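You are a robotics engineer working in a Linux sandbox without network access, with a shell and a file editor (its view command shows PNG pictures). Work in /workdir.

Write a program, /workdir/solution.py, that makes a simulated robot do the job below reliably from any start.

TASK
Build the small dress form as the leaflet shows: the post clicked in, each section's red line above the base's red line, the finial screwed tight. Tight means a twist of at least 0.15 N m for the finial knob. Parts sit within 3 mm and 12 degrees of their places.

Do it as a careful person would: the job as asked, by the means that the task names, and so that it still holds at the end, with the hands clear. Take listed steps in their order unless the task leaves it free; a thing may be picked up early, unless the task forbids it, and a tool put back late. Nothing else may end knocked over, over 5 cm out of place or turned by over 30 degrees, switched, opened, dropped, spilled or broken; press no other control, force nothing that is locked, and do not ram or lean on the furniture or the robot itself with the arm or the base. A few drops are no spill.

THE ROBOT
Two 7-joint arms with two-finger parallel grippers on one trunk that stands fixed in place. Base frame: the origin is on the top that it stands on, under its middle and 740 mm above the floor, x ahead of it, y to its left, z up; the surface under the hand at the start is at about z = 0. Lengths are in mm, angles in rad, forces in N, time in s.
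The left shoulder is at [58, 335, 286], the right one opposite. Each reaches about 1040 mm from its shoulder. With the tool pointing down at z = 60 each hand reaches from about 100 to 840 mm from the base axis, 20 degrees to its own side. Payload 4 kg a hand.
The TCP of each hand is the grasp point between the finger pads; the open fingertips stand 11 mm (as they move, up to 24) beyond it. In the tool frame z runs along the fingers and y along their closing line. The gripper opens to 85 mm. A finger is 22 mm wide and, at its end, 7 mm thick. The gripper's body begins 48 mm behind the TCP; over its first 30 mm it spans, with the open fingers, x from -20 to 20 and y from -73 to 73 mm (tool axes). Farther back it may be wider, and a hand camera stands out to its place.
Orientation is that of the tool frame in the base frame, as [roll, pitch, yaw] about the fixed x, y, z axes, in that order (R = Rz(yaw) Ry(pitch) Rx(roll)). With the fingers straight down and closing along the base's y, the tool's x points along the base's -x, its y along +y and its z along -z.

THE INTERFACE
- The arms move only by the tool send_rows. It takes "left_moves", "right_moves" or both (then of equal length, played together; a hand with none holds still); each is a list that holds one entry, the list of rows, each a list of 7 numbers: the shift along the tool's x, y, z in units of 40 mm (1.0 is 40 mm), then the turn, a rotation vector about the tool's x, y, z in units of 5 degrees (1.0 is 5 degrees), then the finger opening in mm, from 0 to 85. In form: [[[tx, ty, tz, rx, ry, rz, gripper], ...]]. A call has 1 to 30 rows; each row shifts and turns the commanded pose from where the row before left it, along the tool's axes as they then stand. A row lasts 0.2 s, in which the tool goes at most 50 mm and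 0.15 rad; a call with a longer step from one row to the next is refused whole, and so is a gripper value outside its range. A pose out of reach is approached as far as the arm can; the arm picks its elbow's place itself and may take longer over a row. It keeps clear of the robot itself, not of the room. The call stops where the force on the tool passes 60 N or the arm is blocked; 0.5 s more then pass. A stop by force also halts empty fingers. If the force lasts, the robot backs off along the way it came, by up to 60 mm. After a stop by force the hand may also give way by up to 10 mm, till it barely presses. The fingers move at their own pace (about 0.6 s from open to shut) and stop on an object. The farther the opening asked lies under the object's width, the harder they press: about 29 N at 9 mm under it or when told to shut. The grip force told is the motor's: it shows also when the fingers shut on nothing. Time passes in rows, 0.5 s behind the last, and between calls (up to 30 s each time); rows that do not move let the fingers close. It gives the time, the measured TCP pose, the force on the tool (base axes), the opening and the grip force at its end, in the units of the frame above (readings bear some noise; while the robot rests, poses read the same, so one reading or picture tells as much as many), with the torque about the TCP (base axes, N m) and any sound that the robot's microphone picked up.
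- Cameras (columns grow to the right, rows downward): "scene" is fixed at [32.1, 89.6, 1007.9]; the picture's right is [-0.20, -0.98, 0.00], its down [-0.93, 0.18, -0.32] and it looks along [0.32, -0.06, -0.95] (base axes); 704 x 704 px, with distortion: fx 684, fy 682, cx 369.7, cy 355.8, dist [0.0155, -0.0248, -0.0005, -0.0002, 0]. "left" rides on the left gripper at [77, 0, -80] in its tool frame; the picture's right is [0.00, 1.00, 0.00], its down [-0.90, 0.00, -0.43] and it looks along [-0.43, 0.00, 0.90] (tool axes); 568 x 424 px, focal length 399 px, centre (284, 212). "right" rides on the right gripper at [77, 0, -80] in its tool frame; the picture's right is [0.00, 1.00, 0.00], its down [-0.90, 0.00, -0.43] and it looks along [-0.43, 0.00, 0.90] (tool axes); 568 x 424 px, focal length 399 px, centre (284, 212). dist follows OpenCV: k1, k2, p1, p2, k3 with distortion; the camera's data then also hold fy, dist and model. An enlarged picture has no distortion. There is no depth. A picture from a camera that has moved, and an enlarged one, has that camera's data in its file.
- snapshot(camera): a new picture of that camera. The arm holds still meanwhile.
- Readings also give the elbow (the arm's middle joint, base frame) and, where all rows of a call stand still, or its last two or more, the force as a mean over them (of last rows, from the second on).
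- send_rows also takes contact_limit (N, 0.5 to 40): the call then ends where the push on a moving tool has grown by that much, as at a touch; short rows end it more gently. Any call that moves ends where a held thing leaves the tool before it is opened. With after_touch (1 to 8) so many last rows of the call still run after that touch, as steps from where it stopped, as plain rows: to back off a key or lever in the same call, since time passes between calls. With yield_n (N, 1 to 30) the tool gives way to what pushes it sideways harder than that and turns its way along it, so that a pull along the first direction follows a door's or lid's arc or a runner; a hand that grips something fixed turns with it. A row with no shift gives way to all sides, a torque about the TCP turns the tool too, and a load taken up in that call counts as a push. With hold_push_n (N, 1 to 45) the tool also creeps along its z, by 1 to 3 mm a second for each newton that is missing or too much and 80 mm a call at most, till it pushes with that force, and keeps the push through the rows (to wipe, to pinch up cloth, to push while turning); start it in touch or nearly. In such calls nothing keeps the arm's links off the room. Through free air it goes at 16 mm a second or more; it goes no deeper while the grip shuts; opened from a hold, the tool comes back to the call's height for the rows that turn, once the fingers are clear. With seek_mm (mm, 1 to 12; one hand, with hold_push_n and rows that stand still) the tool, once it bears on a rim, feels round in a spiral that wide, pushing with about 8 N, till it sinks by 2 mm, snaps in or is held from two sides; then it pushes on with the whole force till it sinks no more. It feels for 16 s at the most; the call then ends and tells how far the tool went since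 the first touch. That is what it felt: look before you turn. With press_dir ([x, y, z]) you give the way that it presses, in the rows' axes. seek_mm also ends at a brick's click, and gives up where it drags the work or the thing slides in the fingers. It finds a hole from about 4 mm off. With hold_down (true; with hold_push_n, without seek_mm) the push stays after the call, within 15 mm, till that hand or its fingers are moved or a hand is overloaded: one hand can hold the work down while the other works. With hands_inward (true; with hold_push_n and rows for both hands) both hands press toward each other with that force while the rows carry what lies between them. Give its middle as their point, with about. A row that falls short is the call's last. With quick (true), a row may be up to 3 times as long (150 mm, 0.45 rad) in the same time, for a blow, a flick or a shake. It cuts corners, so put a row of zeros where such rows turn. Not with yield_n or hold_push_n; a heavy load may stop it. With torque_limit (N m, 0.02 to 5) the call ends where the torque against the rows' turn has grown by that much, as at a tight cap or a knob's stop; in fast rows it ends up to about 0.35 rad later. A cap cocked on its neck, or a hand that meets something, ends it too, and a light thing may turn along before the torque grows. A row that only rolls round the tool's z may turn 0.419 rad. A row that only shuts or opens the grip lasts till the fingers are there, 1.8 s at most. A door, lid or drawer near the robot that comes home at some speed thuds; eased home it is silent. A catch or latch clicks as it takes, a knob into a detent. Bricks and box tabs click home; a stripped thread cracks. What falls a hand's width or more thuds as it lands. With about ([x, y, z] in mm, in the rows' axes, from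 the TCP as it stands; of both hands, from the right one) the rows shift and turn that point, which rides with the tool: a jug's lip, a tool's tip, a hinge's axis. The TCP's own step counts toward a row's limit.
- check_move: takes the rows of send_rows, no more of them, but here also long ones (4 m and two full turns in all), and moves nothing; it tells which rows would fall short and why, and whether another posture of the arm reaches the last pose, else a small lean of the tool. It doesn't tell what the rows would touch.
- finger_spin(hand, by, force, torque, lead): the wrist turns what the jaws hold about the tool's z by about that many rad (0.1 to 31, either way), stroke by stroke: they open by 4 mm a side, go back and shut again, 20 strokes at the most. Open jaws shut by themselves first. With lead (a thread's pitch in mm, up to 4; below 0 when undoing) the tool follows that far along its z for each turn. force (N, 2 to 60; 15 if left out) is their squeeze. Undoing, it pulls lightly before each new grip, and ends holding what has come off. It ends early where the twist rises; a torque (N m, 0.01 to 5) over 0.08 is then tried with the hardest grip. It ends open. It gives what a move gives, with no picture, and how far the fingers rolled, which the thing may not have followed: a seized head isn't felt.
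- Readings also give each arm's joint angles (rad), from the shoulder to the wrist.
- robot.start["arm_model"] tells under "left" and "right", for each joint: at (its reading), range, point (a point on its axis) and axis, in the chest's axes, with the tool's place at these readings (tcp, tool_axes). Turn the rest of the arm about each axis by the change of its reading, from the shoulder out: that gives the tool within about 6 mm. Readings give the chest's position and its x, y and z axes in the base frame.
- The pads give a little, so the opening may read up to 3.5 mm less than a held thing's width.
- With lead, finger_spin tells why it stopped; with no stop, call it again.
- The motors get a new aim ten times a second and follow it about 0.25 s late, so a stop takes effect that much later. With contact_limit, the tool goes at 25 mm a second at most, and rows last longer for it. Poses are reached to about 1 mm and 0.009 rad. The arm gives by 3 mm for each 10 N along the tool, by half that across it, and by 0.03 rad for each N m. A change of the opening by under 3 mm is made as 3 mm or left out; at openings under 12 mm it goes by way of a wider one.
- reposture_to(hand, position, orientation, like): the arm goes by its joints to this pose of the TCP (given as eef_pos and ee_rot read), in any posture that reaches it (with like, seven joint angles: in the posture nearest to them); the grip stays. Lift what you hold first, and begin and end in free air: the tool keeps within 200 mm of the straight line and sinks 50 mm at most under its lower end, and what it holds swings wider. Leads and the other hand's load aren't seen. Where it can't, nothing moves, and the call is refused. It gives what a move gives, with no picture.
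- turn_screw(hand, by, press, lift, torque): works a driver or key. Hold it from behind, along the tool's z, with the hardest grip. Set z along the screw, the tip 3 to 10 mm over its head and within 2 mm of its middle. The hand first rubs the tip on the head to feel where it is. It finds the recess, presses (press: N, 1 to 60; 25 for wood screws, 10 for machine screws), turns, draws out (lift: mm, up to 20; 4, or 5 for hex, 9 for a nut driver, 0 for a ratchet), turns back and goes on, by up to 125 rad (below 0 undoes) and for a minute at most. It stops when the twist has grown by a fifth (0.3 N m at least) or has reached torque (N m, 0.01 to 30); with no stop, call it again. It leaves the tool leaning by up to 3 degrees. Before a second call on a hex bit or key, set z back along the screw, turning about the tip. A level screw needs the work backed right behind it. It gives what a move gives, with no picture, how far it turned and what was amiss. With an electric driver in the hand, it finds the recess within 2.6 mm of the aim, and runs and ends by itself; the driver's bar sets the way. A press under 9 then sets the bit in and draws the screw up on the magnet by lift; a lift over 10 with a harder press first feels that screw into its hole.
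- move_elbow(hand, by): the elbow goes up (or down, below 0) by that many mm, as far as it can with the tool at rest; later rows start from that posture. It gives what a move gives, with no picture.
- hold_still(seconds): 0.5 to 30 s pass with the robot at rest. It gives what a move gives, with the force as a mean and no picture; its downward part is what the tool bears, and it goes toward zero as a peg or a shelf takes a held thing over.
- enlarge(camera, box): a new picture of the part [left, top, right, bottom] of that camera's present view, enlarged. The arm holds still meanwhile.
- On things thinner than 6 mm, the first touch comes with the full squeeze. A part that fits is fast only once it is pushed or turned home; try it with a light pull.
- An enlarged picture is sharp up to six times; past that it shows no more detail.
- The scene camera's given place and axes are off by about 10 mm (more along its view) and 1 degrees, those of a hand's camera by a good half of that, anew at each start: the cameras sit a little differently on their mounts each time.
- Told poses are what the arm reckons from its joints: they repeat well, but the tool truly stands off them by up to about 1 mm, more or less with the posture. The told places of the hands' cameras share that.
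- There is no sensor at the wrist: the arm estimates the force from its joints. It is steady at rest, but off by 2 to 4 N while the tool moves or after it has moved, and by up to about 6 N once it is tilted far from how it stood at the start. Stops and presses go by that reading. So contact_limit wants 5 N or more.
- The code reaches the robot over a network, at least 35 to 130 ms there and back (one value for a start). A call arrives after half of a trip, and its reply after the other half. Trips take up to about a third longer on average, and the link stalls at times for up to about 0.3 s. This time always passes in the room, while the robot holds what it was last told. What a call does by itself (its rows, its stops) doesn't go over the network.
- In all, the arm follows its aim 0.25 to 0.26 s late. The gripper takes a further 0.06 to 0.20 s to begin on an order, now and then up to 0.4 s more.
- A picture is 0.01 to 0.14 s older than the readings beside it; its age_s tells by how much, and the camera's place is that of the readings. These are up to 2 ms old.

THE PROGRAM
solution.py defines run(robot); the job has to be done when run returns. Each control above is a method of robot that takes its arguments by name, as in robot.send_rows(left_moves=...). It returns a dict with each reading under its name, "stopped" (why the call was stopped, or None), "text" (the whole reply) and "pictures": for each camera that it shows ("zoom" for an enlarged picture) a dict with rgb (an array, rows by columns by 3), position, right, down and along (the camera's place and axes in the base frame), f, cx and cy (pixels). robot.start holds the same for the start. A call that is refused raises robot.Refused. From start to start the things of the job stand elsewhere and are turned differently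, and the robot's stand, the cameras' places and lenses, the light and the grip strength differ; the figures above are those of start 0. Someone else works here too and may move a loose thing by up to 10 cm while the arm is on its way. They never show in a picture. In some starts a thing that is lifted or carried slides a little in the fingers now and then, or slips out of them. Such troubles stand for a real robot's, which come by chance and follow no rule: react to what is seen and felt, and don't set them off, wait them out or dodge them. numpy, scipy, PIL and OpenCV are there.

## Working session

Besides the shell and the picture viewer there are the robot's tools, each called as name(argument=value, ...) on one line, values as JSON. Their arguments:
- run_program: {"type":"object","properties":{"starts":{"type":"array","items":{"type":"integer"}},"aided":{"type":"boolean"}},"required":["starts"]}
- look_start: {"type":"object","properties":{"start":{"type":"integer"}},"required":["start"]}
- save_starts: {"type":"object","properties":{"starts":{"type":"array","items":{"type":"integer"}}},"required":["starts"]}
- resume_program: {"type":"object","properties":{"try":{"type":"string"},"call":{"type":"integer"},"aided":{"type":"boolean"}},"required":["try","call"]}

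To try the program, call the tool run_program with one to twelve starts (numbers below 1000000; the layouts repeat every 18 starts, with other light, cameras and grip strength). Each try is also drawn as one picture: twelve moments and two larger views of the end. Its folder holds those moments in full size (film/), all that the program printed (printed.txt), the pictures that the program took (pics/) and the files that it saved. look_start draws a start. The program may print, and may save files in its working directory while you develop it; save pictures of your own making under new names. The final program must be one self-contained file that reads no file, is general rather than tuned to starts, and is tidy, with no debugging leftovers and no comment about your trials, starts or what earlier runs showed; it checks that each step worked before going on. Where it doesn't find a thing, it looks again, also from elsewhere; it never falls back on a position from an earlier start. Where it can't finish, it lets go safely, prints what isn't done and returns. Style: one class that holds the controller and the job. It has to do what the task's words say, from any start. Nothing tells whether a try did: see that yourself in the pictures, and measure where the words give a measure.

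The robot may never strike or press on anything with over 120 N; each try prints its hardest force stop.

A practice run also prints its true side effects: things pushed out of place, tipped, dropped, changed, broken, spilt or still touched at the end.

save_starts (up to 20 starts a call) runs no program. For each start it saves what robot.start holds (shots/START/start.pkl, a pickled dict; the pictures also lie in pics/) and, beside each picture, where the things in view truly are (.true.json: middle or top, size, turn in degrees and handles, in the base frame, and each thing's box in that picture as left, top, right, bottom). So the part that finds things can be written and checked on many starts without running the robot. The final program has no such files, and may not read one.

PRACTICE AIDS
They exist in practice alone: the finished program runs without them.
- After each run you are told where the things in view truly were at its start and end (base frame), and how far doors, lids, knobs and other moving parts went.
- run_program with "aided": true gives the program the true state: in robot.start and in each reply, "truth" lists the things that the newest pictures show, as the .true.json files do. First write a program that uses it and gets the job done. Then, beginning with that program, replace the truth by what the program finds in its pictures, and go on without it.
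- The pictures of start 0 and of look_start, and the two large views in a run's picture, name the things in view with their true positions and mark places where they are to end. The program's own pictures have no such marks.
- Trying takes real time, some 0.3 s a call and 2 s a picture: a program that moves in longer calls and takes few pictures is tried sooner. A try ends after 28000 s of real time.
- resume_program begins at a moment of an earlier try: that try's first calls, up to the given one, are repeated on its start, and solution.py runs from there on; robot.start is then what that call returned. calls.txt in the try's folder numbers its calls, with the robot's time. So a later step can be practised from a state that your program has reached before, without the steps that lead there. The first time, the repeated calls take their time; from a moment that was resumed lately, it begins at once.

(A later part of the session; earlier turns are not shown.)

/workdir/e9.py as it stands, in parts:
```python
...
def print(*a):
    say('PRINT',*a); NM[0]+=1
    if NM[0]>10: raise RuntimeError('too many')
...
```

```bash
cd /workdir; awk '/install post/,/install hip/' runs/044_start59/trace.txt | cut -c1-260; echo; echo =========; awk '/install post/,/install hip/' runs/044_start60/trace.txt | cut -c1-260
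```

```text
[89 t170] install post
  plan right y90 L-45 [ 0. 16. 96.] w 13.6 32 None
[90 t182] take right post . . 38.0
    fit 0 approach post 2 0.74 [-1.1   5.22  1.04 -0.25  0.1   1.01] [ 328.2 -334.    28.5] tilt 89.9 yaw -5.4
    fit 1 approach post 4 0.72 [ 0.02 -0.08 -0.21 -0.12 -0.03 -0.7 ] [ 328.2 -334.1   29. ] tilt 89.6 yaw -5.4
    jaws 0 13.9 34.4
    fit 2 check_hold post 1 0.80 [ 0.26 -2.98  1.05  0.39 -0.06 -0.9 ] [ 329.  -332.1   87. ] tilt 89.7 yaw -5.3
[111 t221] bring . 38.0 [0. 4.]
    carry len 919 chord 314 z [104. 144.] max 185 joints 18.0
    way right 4 1 5 6.0
   -> bring .
[137 t270] line_up .
    way left 12 3 6 5.8
     ! refused reposture_to it found no way there; nothing moved
     ! refused reposture_to it found no way there; nothing moved
     ! refused reposture_to it found no way there; nothing moved
     ! refused reposture_to it found no way there; nothing moved
     ! refused reposture_to it found no way there; nothing moved
     ! refused reposture_to it found no way there; nothing moved
     ! refused reposture_to it found no way there; nothing moved
     ! refused reposture_to it found no way there; nothing moved
    fit 3 line_up base 2 0.62 [-0.02 -0.54  1.17 -0.    0.    0.04] [198.4 -41.6  15.2] tilt 0.0 yaw -163.7
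    fit 5 hold_in post 2 0.63 [-0.58 -2.21 -1.29  0.76 -0.38  0.02] [198.6 -44.6 168.7] tilt 0.8 yaw 16.3
    steer True [198.44 -41.61  48.  ] [ 0. -0.  0.] [0.8, 1.7, -2.3]
    steer True [198.44 -41.61  31.  ] [ 0. -0.  0.] [-0.6, -0.3, -1.5]
   -> line_up True
[173 t344] click_post
    steer True [198.44 -41.61  16.  ] [ 0.  0. -0.] [-0.7, 0.7, -2.0]
     ! 175 347.6 send_rows ['heard: snap']
    press (30,) {} [198.27 -42.33  10.52] 0.5 [-1.7, 0.1, 22.7]
   -> click_post True
    release [198.27 -42.33  10.52] [-1.7, 0.1, 22.7]
[176 t350] locate post
    fit 7 locate post 2 0.03 [-0.57 -0.57  0.26  0.04 -0.03  0.56] [198.8 -40.9 132.3] tilt 0.0 yaw -163.2
    fit 9 locate post 2 0.03 [-0.95 -0.47 -1.2  -0.12  0.4  -0.14] [199.1 -41.  135.8] tilt 0.4 yaw -163.9
   -> locate False
PRINT post: it is not seen on the form; trying again
[184 t367] recover post
    fit 11 recover base 2 0.02 [ 0.03 -0.44 -0.1  -0.   -0.   -0.  ] [198.3 -41.2  13.9] tilt 0.0 yaw -163.7
[193 t387] search ['base'] [198. -42.  20.]
[193 t387] survey [260. -42.] 0 ['base']
    rec base 1 0.61 [342.4 -20.1  14.1] tilt 1.5 yaw 123.5
   -> survey ['base']
   -> search True
[198 t396] locate post
    fit 12 locate post 2 0.74 [ 0.5   4.81  0.48 -0.59 -0.02  1.93] [338.4 -22.4 132.5] tilt 0.6 yaw 125.4
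   -> locate True
TRUE post [] want [342.8 -20.1 132. ] tilt 0.0 yaw 123.5
[207 t420] install hip

=========
[85 t168] install post
  plan right y90 L-55 [ 0. 11. 87.] w 13.6 32 None
[87 t180] take right post . . 38.0
    fit 0 approach post 2 0.75 [ 0.62  0.28 -0.45 -0.43 -0.    1.97] [ 410.7 -199.8   27.4] tilt 89.4 yaw 8.9
    fit 1 approach post 4 0.76 [ 0.03 -0.54 -0.29  0.03  0.01 -0.68] [ 410.7 -199.4   26.8] tilt 89.3 yaw 8.9
    jaws 0 14.1 26.7
    fit 2 check_hold post 1 0.82 [ 0.41 -1.17 -1.09  0.45  0.25 -0.77] [ 410.3 -199.5   85.9] tilt 89.9 yaw 9.0
[104 t210] bring . 38.0 [0. 0.]
    carry len 295 chord 235 z [ 97. 135.] max 137 joints 9.7
   -> bring .
[116 t228] line_up .
    fit 3 line_up base 2 0.77 [ 0.36 -0.21  1.07 -0.01 -0.01  0.15] [369.4  58.7  15.1] tilt 0.0 yaw -98.1
    fit 5 hold_in post 2 0.73 [-1.14 -0.05 -0.45  1.13  0.02 -1.3 ] [369.8  57.9 169.6] tilt 1.1 yaw 80.5
    steer True [369.43  58.71  48.  ] [ 0. -0.  0.] [0.7, -0.7, -1.1]
    steer True [369.43  58.71  31.  ] [ 0. -0.  0.] [0.4, 1.6, -1.8]
   -> line_up True
[128 t256] click_post
    steer True [369.43  58.71  16.  ] [ 0. -0.  0.] [0.2, 1.0, -1.4]
     ! 130 260.5 send_rows ['heard: snap']
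    press (30,) {} [371.54  58.8    7.87] -2.1 [-1.8, -0.6, 15.4]
   -> click_post True
    release [371.54  58.8    7.87] [-1.8, -0.6, 15.4]
[132 t264] locate post
    fit 7 locate post 2 0.18 [-1.21 -1.28  2.61 -0.74  1.53  1.64] [368.5  59.7 134.6] tilt 1.7 yaw -96.5
    fit 9 locate post 2 0.17 [-1.27 -1.47 -0.68 -0.41  1.48  1.37] [368.2  59.8 136.3] tilt 1.5 yaw -96.7
   -> locate False
PRINT post: it is not seen on the form; trying again
[140 t285] recover post
    fit 11 recover base 2 0.07 [-1.04  0.57  0.06  0.   -0.    0.  ] [370.1  59.7  14.1] tilt 0.0 yaw -98.1
[152 t314] search ['base'] [369.  59.  20.]
[152 t314] survey [369.  59.] 0 ['base']
    rec base 1 0.71 [394.2  39.4  13. ] tilt 0.9 yaw -85.1
   -> survey ['base']
   -> search True
[160 t329] locate post
    fit 12 locate post 2 0.76 [-1.1  -0.02  0.12  0.37 -0.06 -0.45] [393.7  40.5 132.1] tilt 0.4 yaw -85.6
   -> locate True
TRUE post [] want [393.9  39.4 132. ] tilt 0.0 yaw -85.1
[166 t345] install hip
```

```bash
cd /workdir; sed -n 172,186p runs/044_start59/calls.txt; echo; sed -n 128,142p runs/044_start60/calls.txt; echo; sed -n 342,356p runs/044_start58/calls.txt; ls runs/044_start59/film; cat rs.sh; grep -h -A3 "release" runs/04[14]_start*/trace.txt | grep -A1 "locate post" | grep fit | cut -c1-150
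```

```text
172 361.8 s reposture_to
173 361.8 s enlarge
174 365.1 s reposture_to
175 367.2 s reposture_to
176 367.3 s enlarge
177 368.8 s send_rows
178 370.6 s send_rows
179 374.1 s reposture_to
180 377.0 s reposture_to
181 380.7 s reposture_to
182 383.6 s reposture_to
183 383.7 s enlarge
184 387.4 s reposture_to
185 387.4 s enlarge
186 390.6 s reposture_to

128 256.5 s send_rows
129 259.3 s send_rows
130 260.5 s send_rows
131 262.0 s send_rows
132 263.9 s send_rows
133 267.6 s reposture_to
134 270.9 s reposture_to
135 275.5 s reposture_to
136 278.1 s reposture_to
137 278.2 s enlarge
138 282.6 s reposture_to
139 285.4 s reposture_to
140 285.4 s enlarge
141 286.8 s send_rows
142 288.5 s send_rows

342 759.7 s send_rows
343 762.5 s send_rows
344 763.8 s send_rows
345 765.6 s send_rows
346 767.4 s send_rows
347 771.0 s reposture_to
348 774.2 s reposture_to
349 777.0 s reposture_to
350 780.4 s reposture_to
351 780.5 s enlarge
352 784.8 s reposture_to
353 788.6 s reposture_to
354 788.7 s enlarge
355 790.2 s send_rows
356 792.0 s send_rows
00_0s.png
01_37s.png
02_92s.png
03_162s.png
04_257s.png
05_362s.png
06_566s.png
07_777s.png
08_957s.png
09_1120s.png
10_1380s.png
11_1670s.png
# sh rs.sh 041_start51 disc [last]  -> solution.py resumes at that part's install
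n=${1##*start}
cat e8.py > e9.py
cat >> e9.py <<EOT
def run(robot):
    import traceback
    r,b=boot(robot,$n,'$1/state_$2.pkl'); t0=time.process_time()
    try:
        for name in ORDER[ORDER.index('$2'):ORDER.index('${3:-finial}')+1]: b.install(name)
    except Exception: say(traceback.format_exc())
    finally: say('END calls',r.n,'t',r.t,'cpu',round(time.process_time()-t0),b.built); save(b); flush()
EOT
sh mk.sh e9.py; grep "install $2" runs/$1/trace.txt
    fit 11 locate post 2 0.78 [-0.11 -0.16 -0.04 -0.06  0.16  0.2 ] [199.1 -40.6 132. ] tilt 0.2 yaw -163.1
    fit 11 locate post 2 0.15 [ 3.15  1.09 -1.53  0.08  0.36  1.69] [370.5  55.8 130.5] tilt 0.4 yaw -96.4
    fit 13 locate post 2 0.15 [-1.12  1.1   2.72  0.72  0.22  0.41] [371.   60.1 139.7] tilt 0.8 yaw -97.6
    fit 7 locate post 2 0.82 [-0.47  0.28 -0.41  0.09  0.13  0.34] [316.2 -35.6 131.6] tilt 0.2 yaw 66.4
    fit 13 locate post 2 0.65 [ 0.58  1.37  1.75  0.15 -0.67 -0.9 ] [404.7 -90.1 133.7] tilt 0.7 yaw -94.6
    fit 7 locate post 2 0.72 [-1.52 -0.13  0.4   0.03 -0.71  0.84] [309.3 -34.9 132.4] tilt 0.7 yaw 12.2
    fit 7 locate post 2 0.80 [ 0.17  1.13  1.16 -0.17  0.07  0.08] [254.6  11.7 133.2] tilt 0.2 yaw -103.7
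    fit 7 locate post 2 0.86 [ 0.56 -0.16  0.51 -0.01  0.42  2.79] [ 353.8 -134.2  132.5] tilt 0.4 yaw -13.5
    fit 7 locate post 2 0.76 [-0.83  1.06  0.59 -0.34 -0.54  2.82] [342.  -41.  132.6] tilt 0.6 yaw -85.6
    fit 7 locate post 2 0.80 [-0.26 -0.09  0.65 -0.05 -0.11  2.18] [365.9 -92.6 132.6] tilt 0.1 yaw -4.2
    fit 11 locate post 2 0.79 [-2.1  -2.51 -1.08  0.63 -0.12 -6.29] [275.7 -23.9 130.9] tilt 0.6 yaw -97.2
    fit 7 locate post 2 0.75 [ 0.13  0.45  1.1  -1.06 -0.34 -3.2 ] [396.    9.8 133.1] tilt 1.1 yaw 85.2
    fit 7 locate post 2 0.87 [-0.07  0.55  0.37 -0.25 -0.04  0.62] [221.  -95.3 132.4] tilt 0.3 yaw 167.0
    fit 7 locate post 2 0.64 [ 1.17  0.13 -0.6  -0.1   0.27 -4.48] [321.  -50.  131.4] tilt 0.3 yaw -98.1
    fit 7 locate post 2 0.70 [-0.84  2.78  1.1  -1.61 -1.39  1.5 ] [389.2 -40.1 133.1] tilt 2.1 yaw 101.0
    fit 25 locate post 2 0.16 [-0.42  0.42  0.89  0.71  0.48  0.88] [357.  -33.9 132.9] tilt 0.9 yaw -100.9
    fit 36 locate post 2 0.67 [ 6.21  3.89  1.44  0.79 -0.6  -2.21] [358.  -40.2 133.4] tilt 1.0 yaw -103.9
    fit 38 locate post 2 0.67 [ 6.17  3.92 -3.5   0.74 -0.66 -2.35] [358.1 -40.1 133.5] tilt 1.0 yaw -104.0
    fit 7 locate post 2 0.03 [-0.57 -0.57  0.26  0.04 -0.03  0.56] [198.8 -40.9 132.3] tilt 0.0 yaw -163.2
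    fit 9 locate post 2 0.03 [-0.95 -0.47 -1.2  -0.12  0.4  -0.14] [199.1 -41.  135.8] tilt 0.4 yaw -163.9
    fit 7 locate post 2 0.18 [-1.21 -1.28  2.61 -0.74  1.53  1.64] [368.5  59.7 134.6] tilt 1.7 yaw -96.5
    fit 9 locate post 2 0.17 [-1.27 -1.47 -0.68 -0.41  1.48  1.37] [368.2  59.8 136.3] tilt 1.5 yaw -96.7
    fit 7 locate post 2 0.12 [ 0.63 -0.29  0.78 -0.09  0.21  0.31] [214.2  56.  132.8] tilt 0.2 yaw 165.3
    fit 18 locate post 2 0.12 [0.15 0.94 0.69 0.52 0.33 0.3 ] [214.3  54.4 132.7] tilt 0.6 yaw 165.2
    fit 36 locate post 2 0.77 [-0.3   1.36  0.89 -0.56  0.1  -4.21] [215.6  53.3 132.9] tilt 0.6 yaw 161.0
    fit 7 locate post 2 0.81 [-0.28 -0.83  0.16  0.25 -0.36 -1.4 ] [317.9 -37.1 132.2] tilt 0.4 yaw 64.9
    fit 11 locate post 2 0.69 [-0.68  0.01  1.04 -0.17 -0.81 -4.57] [406.7 -88.8 133. ] tilt 0.8 yaw -97.7
    fit 11 locate post 2 0.71 [-0.33 -0.18  0.2   0.2   0.09  1.19] [350.5 -42.1 132.2] tilt 0.2 yaw -10.0
    fit 11 locate post 2 0.72 [-1.24  0.12  1.68  0.29 -0.58  2.13] [308.2 -33.8 133.7] tilt 0.7 yaw 12.7
    fit 7 locate post 2 0.78 [-0.55 -0.51  0.29 -0.09  0.03 -2.45] [254.3  11.9 132.3] tilt 0.1 yaw -106.2
    fit 7 locate post 2 0.81 [ 0.35  0.48  0.4   0.07  0.37 -3.73] [ 353.4 -133.7  132.4] tilt 0.4 yaw -20.6
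```

View /workdir/runs/044_start59/film.png

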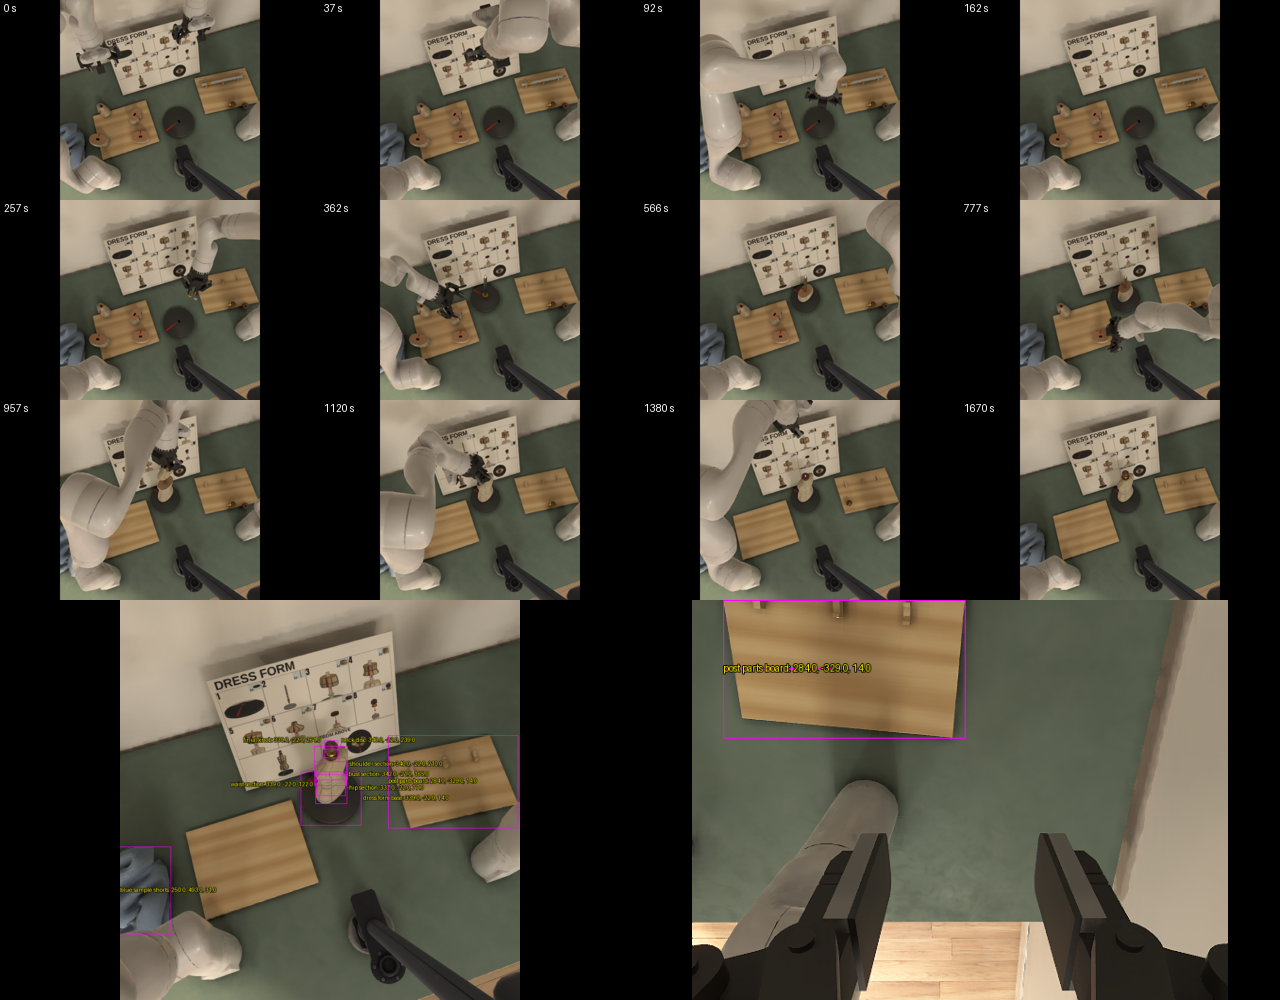

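```bash
cd /workdir; sed -n 164,172p runs/044_start59/calls.txt; cat > solution.py <<'EOF'
def run(robot):
    r=robot.start
    for h in ('left','right'): print(h, r[h+'_eef_pos'], r[h+'_ee_rot'], r[h+'_joint angles'], r[h+'_width'], r[h+'_force'])
    s=robot.snapshot(camera='scene')
    for t in s['truth']:
        if t['name'] in ('dress form base','form post'): print(t['name'],t['centre'],t['yaw'],t['tilt'])
EOF
```

```text
164 342.0 s send_rows
165 343.7 s send_rows
166 346.5 s send_rows
167 347.6 s send_rows
168 349.6 s send_rows
169 353.1 s reposture_to
170 356.1 s reposture_to
171 358.9 s reposture_to
172 361.8 s reposture_to
```

resume_program(try="044_start60", call=132, aided=true)

```text
start 60: the program ran to its end; ended at 264 s after 1 calls; force stops 0; side effects: none; picture: runs/045_start60/film.png
truly, at the start (base frame, mm): dress form base middle [370.0, 59.0, 14.0], turned -98.0 degrees; hip section middle [304.0, 314.0, 32.0], turned -101.0 degrees; waist section middle [402.0, 251.0, 32.0], turned 24.0 degrees; bust section middle [210.0, 267.0, 26.0], turned -114.0 degrees; shoulder section middle [462.0, 372.0, 31.0], turned 4.0 degrees; neck disc middle [452.0, -65.0, 12.0], turned -66.0 degrees; form post middle [411.0, -199.0, 27.0], turned 9.0 degrees; torso parts board middle [340.0, 298.0, 5.0], turned -90.0 degrees; dress form leaflet middle [609.0, 70.0, 133.0], turned -87.0 degrees; post parts board middle [366.0, -206.0, 14.0], turned -81.0 degrees; blue sample shorts middle [349.0, 593.0, 31.0], its own corners (two of the hem, then the upper outer ends) [[308.0, 553.0, 1.0], [435.0, 581.0, 2.0], [399.0, 630.0, 2.0], [264.0, 640.0, 1.0]], the middle of its top edge [353.0, 701.0, 4.0], 23% lying open
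truly, at the end (base frame, mm): dress form base middle [370.0, 59.0, 14.0], turned -99.0 degrees; hip section middle [304.0, 314.0, 32.0], turned -101.0 degrees; waist section middle [402.0, 251.0, 32.0], turned 24.0 degrees; bust section middle [210.0, 267.0, 26.0], turned -114.0 degrees; shoulder section middle [462.0, 372.0, 31.0], turned 4.0 degrees; neck disc middle [452.0, -65.0, 12.0], turned -66.0 degrees; form post middle [370.0, 59.0, 132.0], turned 82.0 degrees; torso parts board middle [340.0, 298.0, 5.0], turned -90.0 degrees; dress form leaflet middle [609.0, 70.0, 133.0], turned -87.0 degrees; post parts board middle [366.0, -206.0, 14.0], turned -81.0 degrees; blue sample shorts middle [349.0, 593.0, 31.0], its own corners (two of the hem, then the upper outer ends) [[308.0, 553.0, 1.0], [435.0, 581.0, 2.0], [399.0, 630.0, 2.0], [264.0, 640.0, 1.0]], the middle of its top edge [353.0, 701.0, 4.0], 23% lying open
left [250.2, 470.0, 429.6] [3.139, 0.004, 0.002] [-0.785, -0.176, -0.112, 1.62, -0.017, 1.7, 0.67] 85.1 [-0.5, 0.5, -0.6]
right [302.1, 67.9, 126.0] [3.138, 0.979, 3.019] [1.81, 0.798, 0.309, 1.936, 1.031, 0.918, 0.592] 31.4 [0.2, 1.5, -0.9]
dress form base [370.0, 59.0, 14.0] -99.0 0
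form post [370.0, 59.0, 132.0] 82.0 0
```

resume_program(try="044_start60", call=133, aided=true)

```text
start 60: the program ran to its end; ended at 268 s after 1 calls; force stops 0; side effects: none; picture: runs/046_start60/film.png
truly, at the start (base frame, mm): dress form base middle [370.0, 59.0, 14.0], turned -98.0 degrees; hip section middle [304.0, 314.0, 32.0], turned -101.0 degrees; waist section middle [402.0, 251.0, 32.0], turned 24.0 degrees; bust section middle [210.0, 267.0, 26.0], turned -114.0 degrees; shoulder section middle [462.0, 372.0, 31.0], turned 4.0 degrees; neck disc middle [452.0, -65.0, 12.0], turned -66.0 degrees; form post middle [411.0, -199.0, 27.0], turned 9.0 degrees; torso parts board middle [340.0, 298.0, 5.0], turned -90.0 degrees; dress form leaflet middle [609.0, 70.0, 133.0], turned -87.0 degrees; post parts board middle [366.0, -206.0, 14.0], turned -81.0 degrees; blue sample shorts middle [349.0, 593.0, 31.0], its own corners (two of the hem, then the upper outer ends) [[308.0, 553.0, 1.0], [435.0, 581.0, 2.0], [399.0, 630.0, 2.0], [264.0, 640.0, 1.0]], the middle of its top edge [353.0, 701.0, 4.0], 23% lying open
truly, at the end (base frame, mm): dress form base middle [394.0, 40.0, 14.0], turned -85.0 degrees; hip section middle [304.0, 314.0, 32.0], turned -101.0 degrees; waist section middle [402.0, 251.0, 32.0], turned 24.0 degrees; bust section middle [210.0, 267.0, 26.0], turned -114.0 degrees; shoulder section middle [462.0, 372.0, 31.0], turned 4.0 degrees; neck disc middle [452.0, -65.0, 12.0], turned -66.0 degrees; form post middle [394.0, 40.0, 132.0], turned 96.0 degrees; post parts board middle [366.0, -206.0, 14.0], turned -81.0 degrees; dress form leaflet middle [609.0, 70.0, 133.0], turned -87.0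 degrees; blue sample shorts middle [349.0, 593.0, 31.0], its own corners (two of the hem, then the upper outer ends) [[308.0, 553.0, 1.0], [435.0, 581.0, 2.0], [399.0, 630.0, 2.0], [264.0, 640.0, 1.0]], the middle of its top edge [353.0, 701.0, 4.0], 23% lying open
left [250.3, 470.0, 429.6] [3.139, 0.004, 0.002] [-0.785, -0.176, -0.112, 1.62, -0.017, 1.7, 0.67] 85.1 [-0.4, 0.6, -0.7]
right [487.9, -247.1, 315.6] [2.683, 0.335, 1.227] [0.796, 0.243, 0.279, 1.716, 0.536, 1.178, 0.574] 31.4 [-0.2, 0.9, -0.8]
dress form base [394.0, 40.0, 14.0] -85.0 0
form post [394.0, 40.0, 132.0] 96.0 0
```

resume_program(try="044_start59", call=169, aided=true)

```text
start 59: the program ran to its end; ended at 352 s after 1 calls; force stops 0; side effects: none; picture: runs/047_start59/film.png
truly, at the start (base frame, mm): dress form base middle [198.0, -42.0, 14.0], turned -164.0 degrees; hip section middle [228.0, 337.0, 32.0], turned 61.0 degrees; waist section middle [289.0, 147.0, 32.0], turned -50.0 degrees; bust section middle [182.0, 150.0, 30.0], turned 75.0 degrees; shoulder section middle [376.0, 286.0, 31.0], turned -153.0 degrees; neck disc middle [170.0, -382.0, 11.0], turned 93.0 degrees; form post middle [328.0, -333.0, 27.0], turned -6.0 degrees; finial knob middle [198.0, -320.0, 22.0], turned 26.0 degrees; dress form leaflet middle [518.0, -34.0, 133.0], turned -90.0 degrees; torso parts board middle [252.0, 210.0, 5.0], turned -90.0 degrees; post parts board middle [283.0, -329.0, 14.0], turned -96.0 degrees
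truly, at the end (base frame, mm): dress form base middle [339.0, -26.0, 14.0], turned 129.0 degrees; hip section middle [228.0, 337.0, 32.0], turned 61.0 degrees; waist section middle [289.0, 147.0, 32.0], turned -50.0 degrees; bust section middle [182.0, 150.0, 30.0], turned 75.0 degrees; shoulder section middle [376.0, 286.0, 31.0], turned -153.0 degrees; neck disc middle [170.0, -382.0, 11.0], turned 93.0 degrees; form post middle [339.0, -26.0, 132.0], turned -52.0 degrees; finial knob middle [198.0, -320.0, 22.0], turned 26.0 degrees; dress form leaflet middle [518.0, -34.0, 133.0], turned -90.0 degrees; post parts board middle [283.0, -329.0, 14.0], turned -96.0 degrees; blue sample shorts middle [250.0, 493.0, 31.0], its own corners (two of the hem, then the upper outer ends) [[208.0, 453.0, 1.0], [335.0, 481.0, 2.0], [300.0, 530.0, 2.0], [164.0, 540.0, 1.0]], the middle of its top edge [253.0, 601.0, 4.0], 23% lying open
left [250.0, 470.2, 429.7] [3.14, 0.002, -0.002] [-0.775, -0.178, -0.099, 1.621, -0.017, 1.698, 0.677] 85.2 [1.9, -1.9, -0.1]
right [424.5, -187.8, 312.3] [3.06, 0.168, 0.948] [0.668, 0.283, 0.246, 1.531, 0.087, 1.442, 0.511] 31.7 [0.3, -0.1, 0.5]
dress form base [339.0, -26.0, 14.0] 129.0 0
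form post [339.0, -26.0, 132.0] -52.0 0
```

resume_program(try="044_start59", call=168, aided=true)

```text
start 59: the program ran to its end; ended at 349 s after 1 calls; force stops 0; side effects: none; picture: runs/048_start59/film.png
truly, at the start (base frame, mm): dress form base middle [198.0, -42.0, 14.0], turned -164.0 degrees; hip section middle [228.0, 337.0, 32.0], turned 61.0 degrees; waist section middle [289.0, 147.0, 32.0], turned -50.0 degrees; bust section middle [182.0, 150.0, 30.0], turned 75.0 degrees; shoulder section middle [376.0, 286.0, 31.0], turned -153.0 degrees; neck disc middle [170.0, -382.0, 11.0], turned 93.0 degrees; form post middle [328.0, -333.0, 27.0], turned -6.0 degrees; finial knob middle [198.0, -320.0, 22.0], turned 26.0 degrees; dress form leaflet middle [518.0, -34.0, 133.0], turned -90.0 degrees; torso parts board middle [252.0, 210.0, 5.0], turned -90.0 degrees; post parts board middle [283.0, -329.0, 14.0], turned -96.0 degrees
truly, at the end (base frame, mm): dress form base middle [198.0, -42.0, 14.0], turned -164.0 degrees; hip section middle [228.0, 337.0, 32.0], turned 61.0 degrees; waist section middle [289.0, 147.0, 32.0], turned -50.0 degrees; shoulder section middle [376.0, 286.0, 31.0], turned -153.0 degrees; neck disc middle [170.0, -382.0, 11.0], turned 93.0 degrees; form post middle [198.0, -42.0, 132.0], turned 15.0 degrees; finial knob middle [198.0, -320.0, 22.0], turned 26.0 degrees; torso parts board middle [252.0, 210.0, 5.0], turned -90.0 degrees; dress form leaflet middle [518.0, -34.0, 133.0], turned -90.0 degrees; post parts board middle [283.0, -329.0, 14.0], turned -96.0 degrees; blue sample shorts middle [250.0, 493.0, 31.0], its own corners (two of the hem, then the upper outer ends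) [[208.0, 453.0, 1.0], [335.0, 481.0, 2.0], [300.0, 530.0, 2.0], [164.0, 540.0, 1.0]], the middle of its top edge [253.0, 601.0, 4.0], 23% lying open
left [250.0, 470.2, 429.7] [3.14, 0.002, -0.002] [-0.775, -0.178, -0.099, 1.621, -0.017, 1.698, 0.677] 85.2 [1.9, -1.9, -0.2]
right [193.1, -24.7, 106.9] [-3.138, 0.808, 1.852] [1.625, 0.88, 0.328, 1.573, 0.126, 1.438, 0.471] 31.7 [-0.2, -1.5, -0.5]
dress form base [198.0, -42.0, 14.0] -164.0 0
form post [198.0, -42.0, 132.0] 15.0 0
```

```bash
cd /workdir; awk '/install post/,/install hip/' runs/044_start62/trace.txt | cut -c1-200 | head -70; echo ======; awk '/install waist/,/install bust/' runs/044_start66/trace.txt | cut -c1-200 | head -40; cat ksim.py; cat g1.py; cat off.sh
```

```text
[83 t161] install post
  plan left y90 L85 [ -0. -13.  81.] w 13.6 32 None
[85 t175] take left post . . 38.0
    fit 0 approach post 2 0.75 [ 1.41 -2.67  1.46  0.67  0.33  1.34] [ 296.4 -191.4   29.1] tilt 89.6 yaw 179.7
    fit 1 approach post 4 0.76 [-0.05  0.17 -0.26  0.03  0.04 -0.45] [ 296.4 -190.8   28.8] tilt 89.5 yaw 179.7
    jaws 0 14.1 41.6
    fit 2 check_hold post 1 0.00 [ 0.19  0.23 -0.11 -0.12  0.13  0.19] [ 296.2 -190.5   88.4] tilt 89.7 yaw 179.6
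    fit 3 hold_in post 1 0.00 [  0.37   6.1   -2.16 -10.88   0.85  -0.13] [ 296.  -188.3   79.9] tilt 100.5 yaw 178.9
[101 t204] bring . 38.0 [0. 6.]
PRINT post: the way on is barred; trying again
[101 t204] recover post
[101 t204] put_back
    fit 4 check_hold post 1 0.00 [0. 0. 0. 0. 0. 0.] [ 296.  -188.2   80.1] tilt 100.5 yaw 178.9
    fit 5 hold_in post 1 0.00 [ 0.11  0.82  0.83  0.96 -0.1  -0.07] [ 296.  -188.9   79.4] tilt 99.5 yaw 179.0
[103 t206] bring . 60 .
    carry len 4 chord 3 z [101. 104.] max 104 joints 0.7
   -> bring .
[104 t208] set_down .
     ! 105 211.2 send_rows ['stopped in row 11 (left hand): contact']
    steer True [297.15 -68.83  32.61] [ 0.  0. -0.] [-1.4, 0.7, 5.6]
    steer True [297.15 -68.83  22.61] [ 0.  0. -0.] [-0.8, -0.6, 6.1]
    release [297.15 -68.83  22.61] [-0.8, -0.6, 6.1]
    fit 6 recover base 2 0.80 [ 0.   -0.27  0.72  0.   -0.01 -0.06] [214.8  55.5  14.7] tilt 0.0 yaw 164.9
[114 t228] locate post
    fit 7 locate post 2 0.12 [ 0.63 -0.29  0.78 -0.09  0.21  0.31] [214.2  56.  132.8] tilt 0.2 yaw 165.3
    fit 9 locate post 2 0.12 [-1.17  1.25 -2.99  0.22  0.18  0.16] [215.5  54.1 134. ] tilt 0.3 yaw 165.1
   -> locate False
[122 t246] search ['post'] [297. -69.  28.]
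[122 t246] survey [297. -69.] 0 ['post']
    rec post 3 0.51 [ 297.8 -191.9   26.6] tilt 90.1 yaw 0.2
   -> survey ['post']
   -> search True
  plan left y90 L85 [ -0. -13.  81.] w 13.6 32 None
[136 t272] take left post . . 38.0
    fit 11 approach post 2 0.76 [ 1.24 -1.6   1.    0.49  0.34  0.78] [ 296.5 -192.9   28.3] tilt 89.7 yaw 179.8
    fit 12 approach post 4 0.79 [-0.02  0.18 -0.42  0.09 -0.01 -0.1 ] [ 296.5 -192.2   28.1] tilt 89.4 yaw 179.8
    jaws 0 14.1 41.4
    fit 13 check_hold post 1 0.00 [ 0.16 -0.44  0.09 -0.11  0.46  0.17] [ 295.8 -192.3   88.2] tilt 89.7 yaw 179.7
    fit 14 hold_in post 1 0.00 [  0.5    5.71  -1.73 -10.63   0.9   -0.32] [ 295.6 -190.3   79.5] tilt 100.3 yaw 179.3
[152 t296] bring . 38.0 [0. 6.]
PRINT post: the way on is barred; trying again
[152 t296] recover post
[152 t296] put_back
    fit 15 check_hold post 1 0.00 [ 0.  0.  0. -0. -0.  0.] [ 295.5 -190.3   79.2] tilt 100.3 yaw 179.3
    fit 16 hold_in post 1 0.00 [-0.   -0.34 -0.07  0.68 -0.02 -0.03] [ 295.5 -190.3   79.7] tilt 99.6 yaw 179.3
[154 t298] bring . 60 .
    carry len 4 chord 2 z [ 99. 101.] max 101 joints 0.7
   -> bring .
[155 t300] set_down .
     ! 156 302.9 send_rows ['stopped in row 11 (left hand): contact']
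    steer True [296.84 -70.22  31.93] [ 0. -0. -0.] [-1.5, 0.2, 3.6]
     ! 159 307.9 send_rows ['stopped in row 12 (left hand): contact']
     ! 161 311.1 send_rows ['stopped in row 9 (left hand): contact']
    steer False [296.84 -70.22  21.93] [ 0.  -0.   5.8] [-1.4, -1.2, -1.8]
    release [296.84 -70.22  27.74] [-1.4, -1.2, -1.8]
    fit 17 recover base 2 0.82 [-0.07  0.38  0.92  0.01 -0.01 -0.01] [214.7  55.1  14.9] tilt 0.0 yaw 164.9
[167 t322] locate post
    fit 18 locate post 2 0.12 [0.15 0.94 0.69 0.52 0.33 0.3 ] [214.3  54.4 132.7] tilt 0.6 yaw 165.2
    fit 20 locate post 2 0.12 [-0.81  0.71 -2.69  0.53  0.49 -0.23] [215.2  54.4 134.3] tilt 0.7 yaw 164.7
   -> locate False
[175 t340] search ['post'] [297. -70.  27.]
[175 t340] survey [297. -70.] 0 ['post']
   -> survey []
[178 t344] survey [297. -70.] 90.0 ['post']
   -> survey []
[182 t354] survey (270, -60) 90 ['post']
   -> survey []
[194 t372] survey (270, 60) -90 ['post']
    rec post 2 0.6 [ 294.9 -197.4   13.5] tilt 92.7 yaw 0.2
   -> survey ['post']
======
[255 t532] install waist
  plan right y0 L-38 [16. -1. 29.] w 45.9 70 None
[257 t538] take right waist . . 175.2
    fit 26 approach waist 2 0.75 [-4.36  0.24  0.15 -0.09  0.48  0.01] [374.6 174.8  31.8] tilt 0.2 yaw 177.3
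    fit 27 approach waist 4 0.76 [-0.03  0.01 -0.    0.02  0.03 -0.06] [374.8 174.8  31.8] tilt 0.2 yaw 177.3
    jaws 0 40.3 33.7
    jaws 39.8 41.6 14.5
    fit 28 check_hold waist 1 0.17 [-0.12 -0.5  -0.07 -1.62  0.15 -1.5 ] [374.8 175.3  92.4] tilt 1.5 yaw 175.7
    fit 29 hold_in waist 1 0.69 [ -4.5   -1.58 -16.8   -1.81 -12.87  -1.12] [379.7 176.1  75.6] tilt 13.0 yaw 176.3
[275 t566] bring . 175.2 [0.]
PRINT waist: the way on is barred; trying again
[275 t566] recover waist
[275 t566] put_back
    fit 30 check_hold waist 1 0.71 [ 0.04 -0.55 -1.03  0.12 -1.99  0.89] [379.6 176.7  74.7] tilt 15.0 yaw 177.2
[277 t568] bring . 60 .
    carry len 17 chord 14 z [100. 110.] max 110 joints 0.8
   -> bring .
[279 t575] set_down .
    steer True [374.82 174.84  14.34] [ 0.  0. -0.] [-0.2, -1.0, -2.2]
     ! 281 580.5 send_rows ['stopped in row 10 (right hand): contact']
     ! 283 583.6 send_rows ['stopped in row 8 (right hand): contact']
    steer False [374.82 174.84   4.34] [0.  0.  5.8] [0.5, -3.0, -1.7]
    release [374.82 174.84  10.15] [0.5, -3.0, -1.7]
    fit 31 recover base 2 0.72 [-1.06 -0.11  0.69 -0.    0.01  0.1 ] [311.  -35.6  14.7] tilt 0.0 yaw 10.7
[290 t595] locate waist
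   -> locate False
[292 t600] search ['waist'] [375. 175.   9.]
[292 t600] survey [375. 175.] 0 ['waist', 'bust', 'shoulder']
    rec waist 3 0.38 [321.4 315.   30.6] tilt 177.9 yaw -107.0
    rec bust 3 0.64 [321.4 314.3  32.2] tilt 0.6 yaw 73.8
    rec shoulder 3 0.53 [321.7 314.2  29.3] tilt 179.5 yaw -105.7
    rec waist 3 0.54 [372.6 174.1  33.7] tilt 0.3 yaw 176.0
    rec bust 3 0.37 [372.4 174.2  34.6] tilt 179.4 yaw -4.2
    rec shoulder 3 0.55 [435.1 304.   31.4] tilt 9.2 yaw 32.6
   -> survey ['bust', 'shoulder', 'waist']
   -> search True
  plan right y0 L-38 [ 8. -1. 29.] w 46.8 71 None
[315 t645] take right waist . . 175.2
    fit 32 approach waist 2 0.74 [-2.93  0.33  0.43  0.29  0.1  -0.36] [375.5 173.6  32.1] tilt 0.1 yaw 175.6
    fit 33 approach waist 4 0.74 [ 0.02 -0.01  0.02 -0.01 -0.   -0.14] [375.6 173.6  31.9] tilt 0.1 yaw 175.4
import json,glob,sys
def truth(n):
    T={}
    for f in glob.glob(f'shots/{n}/pics/*.true.json'):
        j=json.load(open(f)); j=j if isinstance(j,list) else j.get('things',j)
        for t in j: T[t['name']]=t
    return T
class Ref(Exception): pass
class KRobot:
    Refused=Ref
    def __init__(s,n):
        s.start=pickle.load(open(f'shots/{n}/start.pkl','rb')); s.q={h:np.array(s.start[h+'_joint angles']) for h in HANDS}; s.w={h:85. for h in HANDS}; s.f={h:0 for h in HANDS}; s.n=0; s.t=0; s.short=0; s.path=0
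    def tool(s,h): return s.b.chain(h,s.q[h][None])[0][0]
    def reply(s,stopped=None,text=''):
        r=dict(stopped=stopped,text=text,time_s=0); s.n+=1
        for h in HANDS:
            t=s.tool(h); r.update({h+'_eef_pos':t[:3,3],h+'_ee_rot':Rotation.from_matrix(t[:3,:3]).as_euler('xyz'),h+'_joint angles':s.q[h],h+'_width':s.w[h],h+'_finger_force':20,h+'_force':0})
        return r
    def reposture_to(s,hand,position,like,orientation):
        q,ok=s.b.solve(hand,np.array([like]),frame(Rotation.from_euler('xyz',orientation).as_matrix(),position)[None],8)
        if not ok[0]: raise Ref()
        s.path+=np.abs(q[0]-s.q[hand]).sum(); s.q[hand]=q[0]; return s.reply()
    def send_rows(s,**k):
        h='left' if 'left_moves' in k else 'right'; rows=k[h+'_moves'][0]; t=s.tool(h); lo,hi=s.b.links[h]['range'].T
        for r in rows:
            t=t@twist(np.r_[np.array(r[:3])*40,np.radians(r[3:6])*5])
            if any(r[:6]):
                q,ok=s.b.solve(h,s.q[h][None],t[None],5)
                if not ok[0] or (q<lo).any() or (q>hi).any(): s.short+=1; say('   SHORT',q[0]); return s.reply('short')
                s.q[h]=q[0]
            s.w[h]=max(r[6],s.f[h])
        return s.reply()
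class K(DressFormBuilder):
    maxlegs=20
    def picture(s,hand,point=None,radius=None): return None
    look=picture
    def measure(s,name,pose,shots,doubt,covers=()):
        if s.held: return s.carried(),.8
        t=s.world[name]; t=min(t@SYMMETRY[name],key=lambda p:shift(name,p,pose))
        return (t,.8) if shift(name,t,pose)<10 else (pose,.1)
    def take(s,hand,name,grip,*a):
        s.robot.f[hand]=grip.width-2; super().take(hand,name,grip,*a); s.legs+=1
        a=s.rng.normal(size=6)*[1,.5,1,.01,.03,.01]; s.held.pose=frame(at=(0,0,15))@twist(a)@frame(at=(0,0,-15))@s.held.pose
    def release(s,pose):
        if s.begun(s.held.name,pose): return super().release(pose)
        n,p=s.held.name,s.carried(); turns,hs=rests(n); c=carry(p,SHAPES[n].middle)
        up=turns[:,2,:3]; k=(up@(p@SYMMETRY[n])[:,2,:3].T).max(1).argmax()
        if p[2,2]>.6 and n!='post': k=up[:,2].argmax()
        p=max(p@SYMMETRY[n],key=lambda p:p[2,:3]@up[k]); v=p[:3,:3]@up[k]; R=turn(unit(np.cross(v,UP))*np.arccos(np.clip(v[2],-1,1)))
        fl=s.floor[tuple(((c[:2]-GRID)/CELL).astype(int))]
        s.world[n]=frame(at=(*c[:2],fl+hs[k]))@frame(R@p[:3,:3])@frame(at=-SHAPES[n].middle); super().release(pose)
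    def search(s,wanted,near=None):
        for n in wanted:
            if n!='base': s.poses[n]=s.world[n]
        return True
    def shove(s,name):
        t0=time.process_time(); s.robot.f={h:0 for h in HANDS}; g=s.nudge; moved=[]
        def nudge(h,goal,*a):
            a0=s.aim[h][:3,3].copy(); r=g(h,goal,*a); moved.append(s.aim[h][:3,3]-a0); return r
        s.nudge=nudge; super().shove(name); del s.nudge
        if len(moved)>1: s.world[name]=frame(at=moved[1]*5/7*[1,1,0])@s.world[name]
        MS.append(f'shove {moved[1].round() if len(moved)>1 else None} cpu {time.process_time()-t0:.0f}')
    def down(s):
        ok=s.lower(0,5,5); s.clicked=s.tight=True
        if ok: s.world[s.held.name]=s.seat(s.held.name)
        return ok
    click_post=thread=screw=down
    def plan(s,name,ch,sh):
        t0=time.process_time(); r=super().plan(name,ch,sh)
        if not r:
            return r
        if s.legs>s.maxlegs: raise Unfinished('too many legs')
        say('  plan',name,r[0],desc(ch[r[1]].pose),round(ch[r[1]].gape-ch[r[1]].width),None if r[2] is None else pd(name,r[2]),'cpu',round(time.process_time()-t0)); return r
    def bring(s,places,rise,costs=0.):
        try: return super().bring(places,rise,costs)
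        except Mishap:
            held=s.held; h=held.hand; tree=s.obstacles(h,held.name)
            for tag,pose in (('nominal',held.grip.pose),('actual',inv(held.pose))):
                tool=places[0]@pose; route=np.array([lift(rise)@tool,lift(rise/2)@tool,tool,tool@lift(-BACK_OFF)])
                c,q=s.reach(h,tree,route[None],0); say('   ',tag,'gaps',s.hand_gap(tree,route,hand_balls(round(held.grip.gape))),'reach',c.min(),q[0,c.argmin()],[s.reach(h,tree,t[None,None],0)[0].min().round(2) for t in route])
            raise
    def find_way(s,h,g,c,*a):
        t0=time.process_time(); r=super().find_way(h,g,c,*a); dt=time.process_time()-t0
        if s.held and s.held.hand==h and r[1]:
            q=np.vstack([np.linspace(a,b,20) for a,b in zip(r[1],r[1][1:])]); p=s.chain(h,q)[0][:,:3,3]; d=norm(np.diff(p,axis=0),axis=1)
            say('    carry',s.held.name,'len',round(d.sum()),'chord',round(norm(p[-1]-p[0])),'z',p[[0,-1],2].round(),'max',round(p[:,2].max()),'mean',round((d*p[1:,2]).sum()/d.sum()),'joints',np.abs(np.diff(q,axis=0)).sum().round(1),'nodes',len(r[1]))
        if dt>2 or r[0] is None or len(r[1])>3: say('    way',sys._getframe(2).f_code.co_name,len(g),r[0],r[1] and len(r[1]),round(dt,1))
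        return r
fit=lambda name,pose,*a,**k:(pose,.8)
coloured=lambda *a:True
_print=print; MS=[]
def print(*a): say('PRINT',*a); MS.append(a[0].replace('; trying again',''))
def world(n,seed=0):
    r=KRobot(n); b=K(r); r.b=b; b.rng=np.random.default_rng(seed*100+n); b.legs=0; b.state=r.reply(); b.aim={h:r.tool(h) for h in HANDS}
    T=truth(n); true_world(b,T); b.sightings[0]=1
    pb=frame(at=[*T['post parts board']['centre'][:2],0])
    for name in ORDER:
        if name not in b.poses: b.poses[name]=drop(b,name,pb[:3,3] if name in('disc','finial') else T['torso parts board']['centre'],120)
        else:
            p=b.poses[name]; pts=carry(p,SHAPES[name].skin)
            if name!='post': b.poses[name]=lift(np.max(b.floor[tuple(((pts[:,:2]-GRID)/CELL).astype(int).T)]-pts[:,2]))@p
    cradle=carry(b.poses['post'],list(itertools.product((-14,0,14),[0],(35,122,200)))); b.room=np.vstack([b.room,cradle[cradle[:,2]>22],cradle[cradle[:,2]>22]-10*UP])
    return r,b
def drop(b,name,near,spread,rest=None):
    turns,hs=rests(name); tree=b.obstacles('left',name)
    while True:
        k=b.rng.integers(len(hs)) if rest is None else rest; xy=np.array(near[:2])+b.rng.uniform(-spread,spread,2)
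        if not(80<xy[0]<640): continue
        p=frame(at=(*xy,hs[k]+b.floor[tuple(((xy-GRID)/CELL).astype(int))]))@spun(b.rng.uniform(0,360))@turns[k]; pts=carry(p,SHAPES[name].skin)
        if tree.query(pts)[0].min()>8 and norm(pts[:,:2]-b.poses['base'][:2,3],axis=1).min()>76 and pts[:,0].max()<b.room[b.room[:,2]>900,0].max()-10: return p
def go(r,b,names,tag):
    TR.clear(); MS.clear(); t0=time.process_time(); b.world=dict(b.poses); res='ok'
    try:
        for name in names: b.install(name)
    except Unfinished as e: res='FAIL '+str(e)
    _print(tag,res,'legs',b.legs,'calls',r.n,'path',round(r.path),'short',r.short,'cpu',round(time.process_time()-t0),MS,flush=True)
    open(f'v/k_{tag.split()[0]}.txt','w').write('\n'.join(TR)+'\n')
exec(open('ksim.py').read())
for n in map(int,sys.argv[1:]):
    r,b=world(n); go(r,b,ORDER,str(n))
export OMP_NUM_THREADS=1 OPENBLAS_NUM_THREADS=1; cat a_geo.py b_vis.py c_arm.py d_look.py e_job.py tw.py "$1" > off_$$.py && shift && python3 off_$$.py "$@"; rm -f off_$$.py
```

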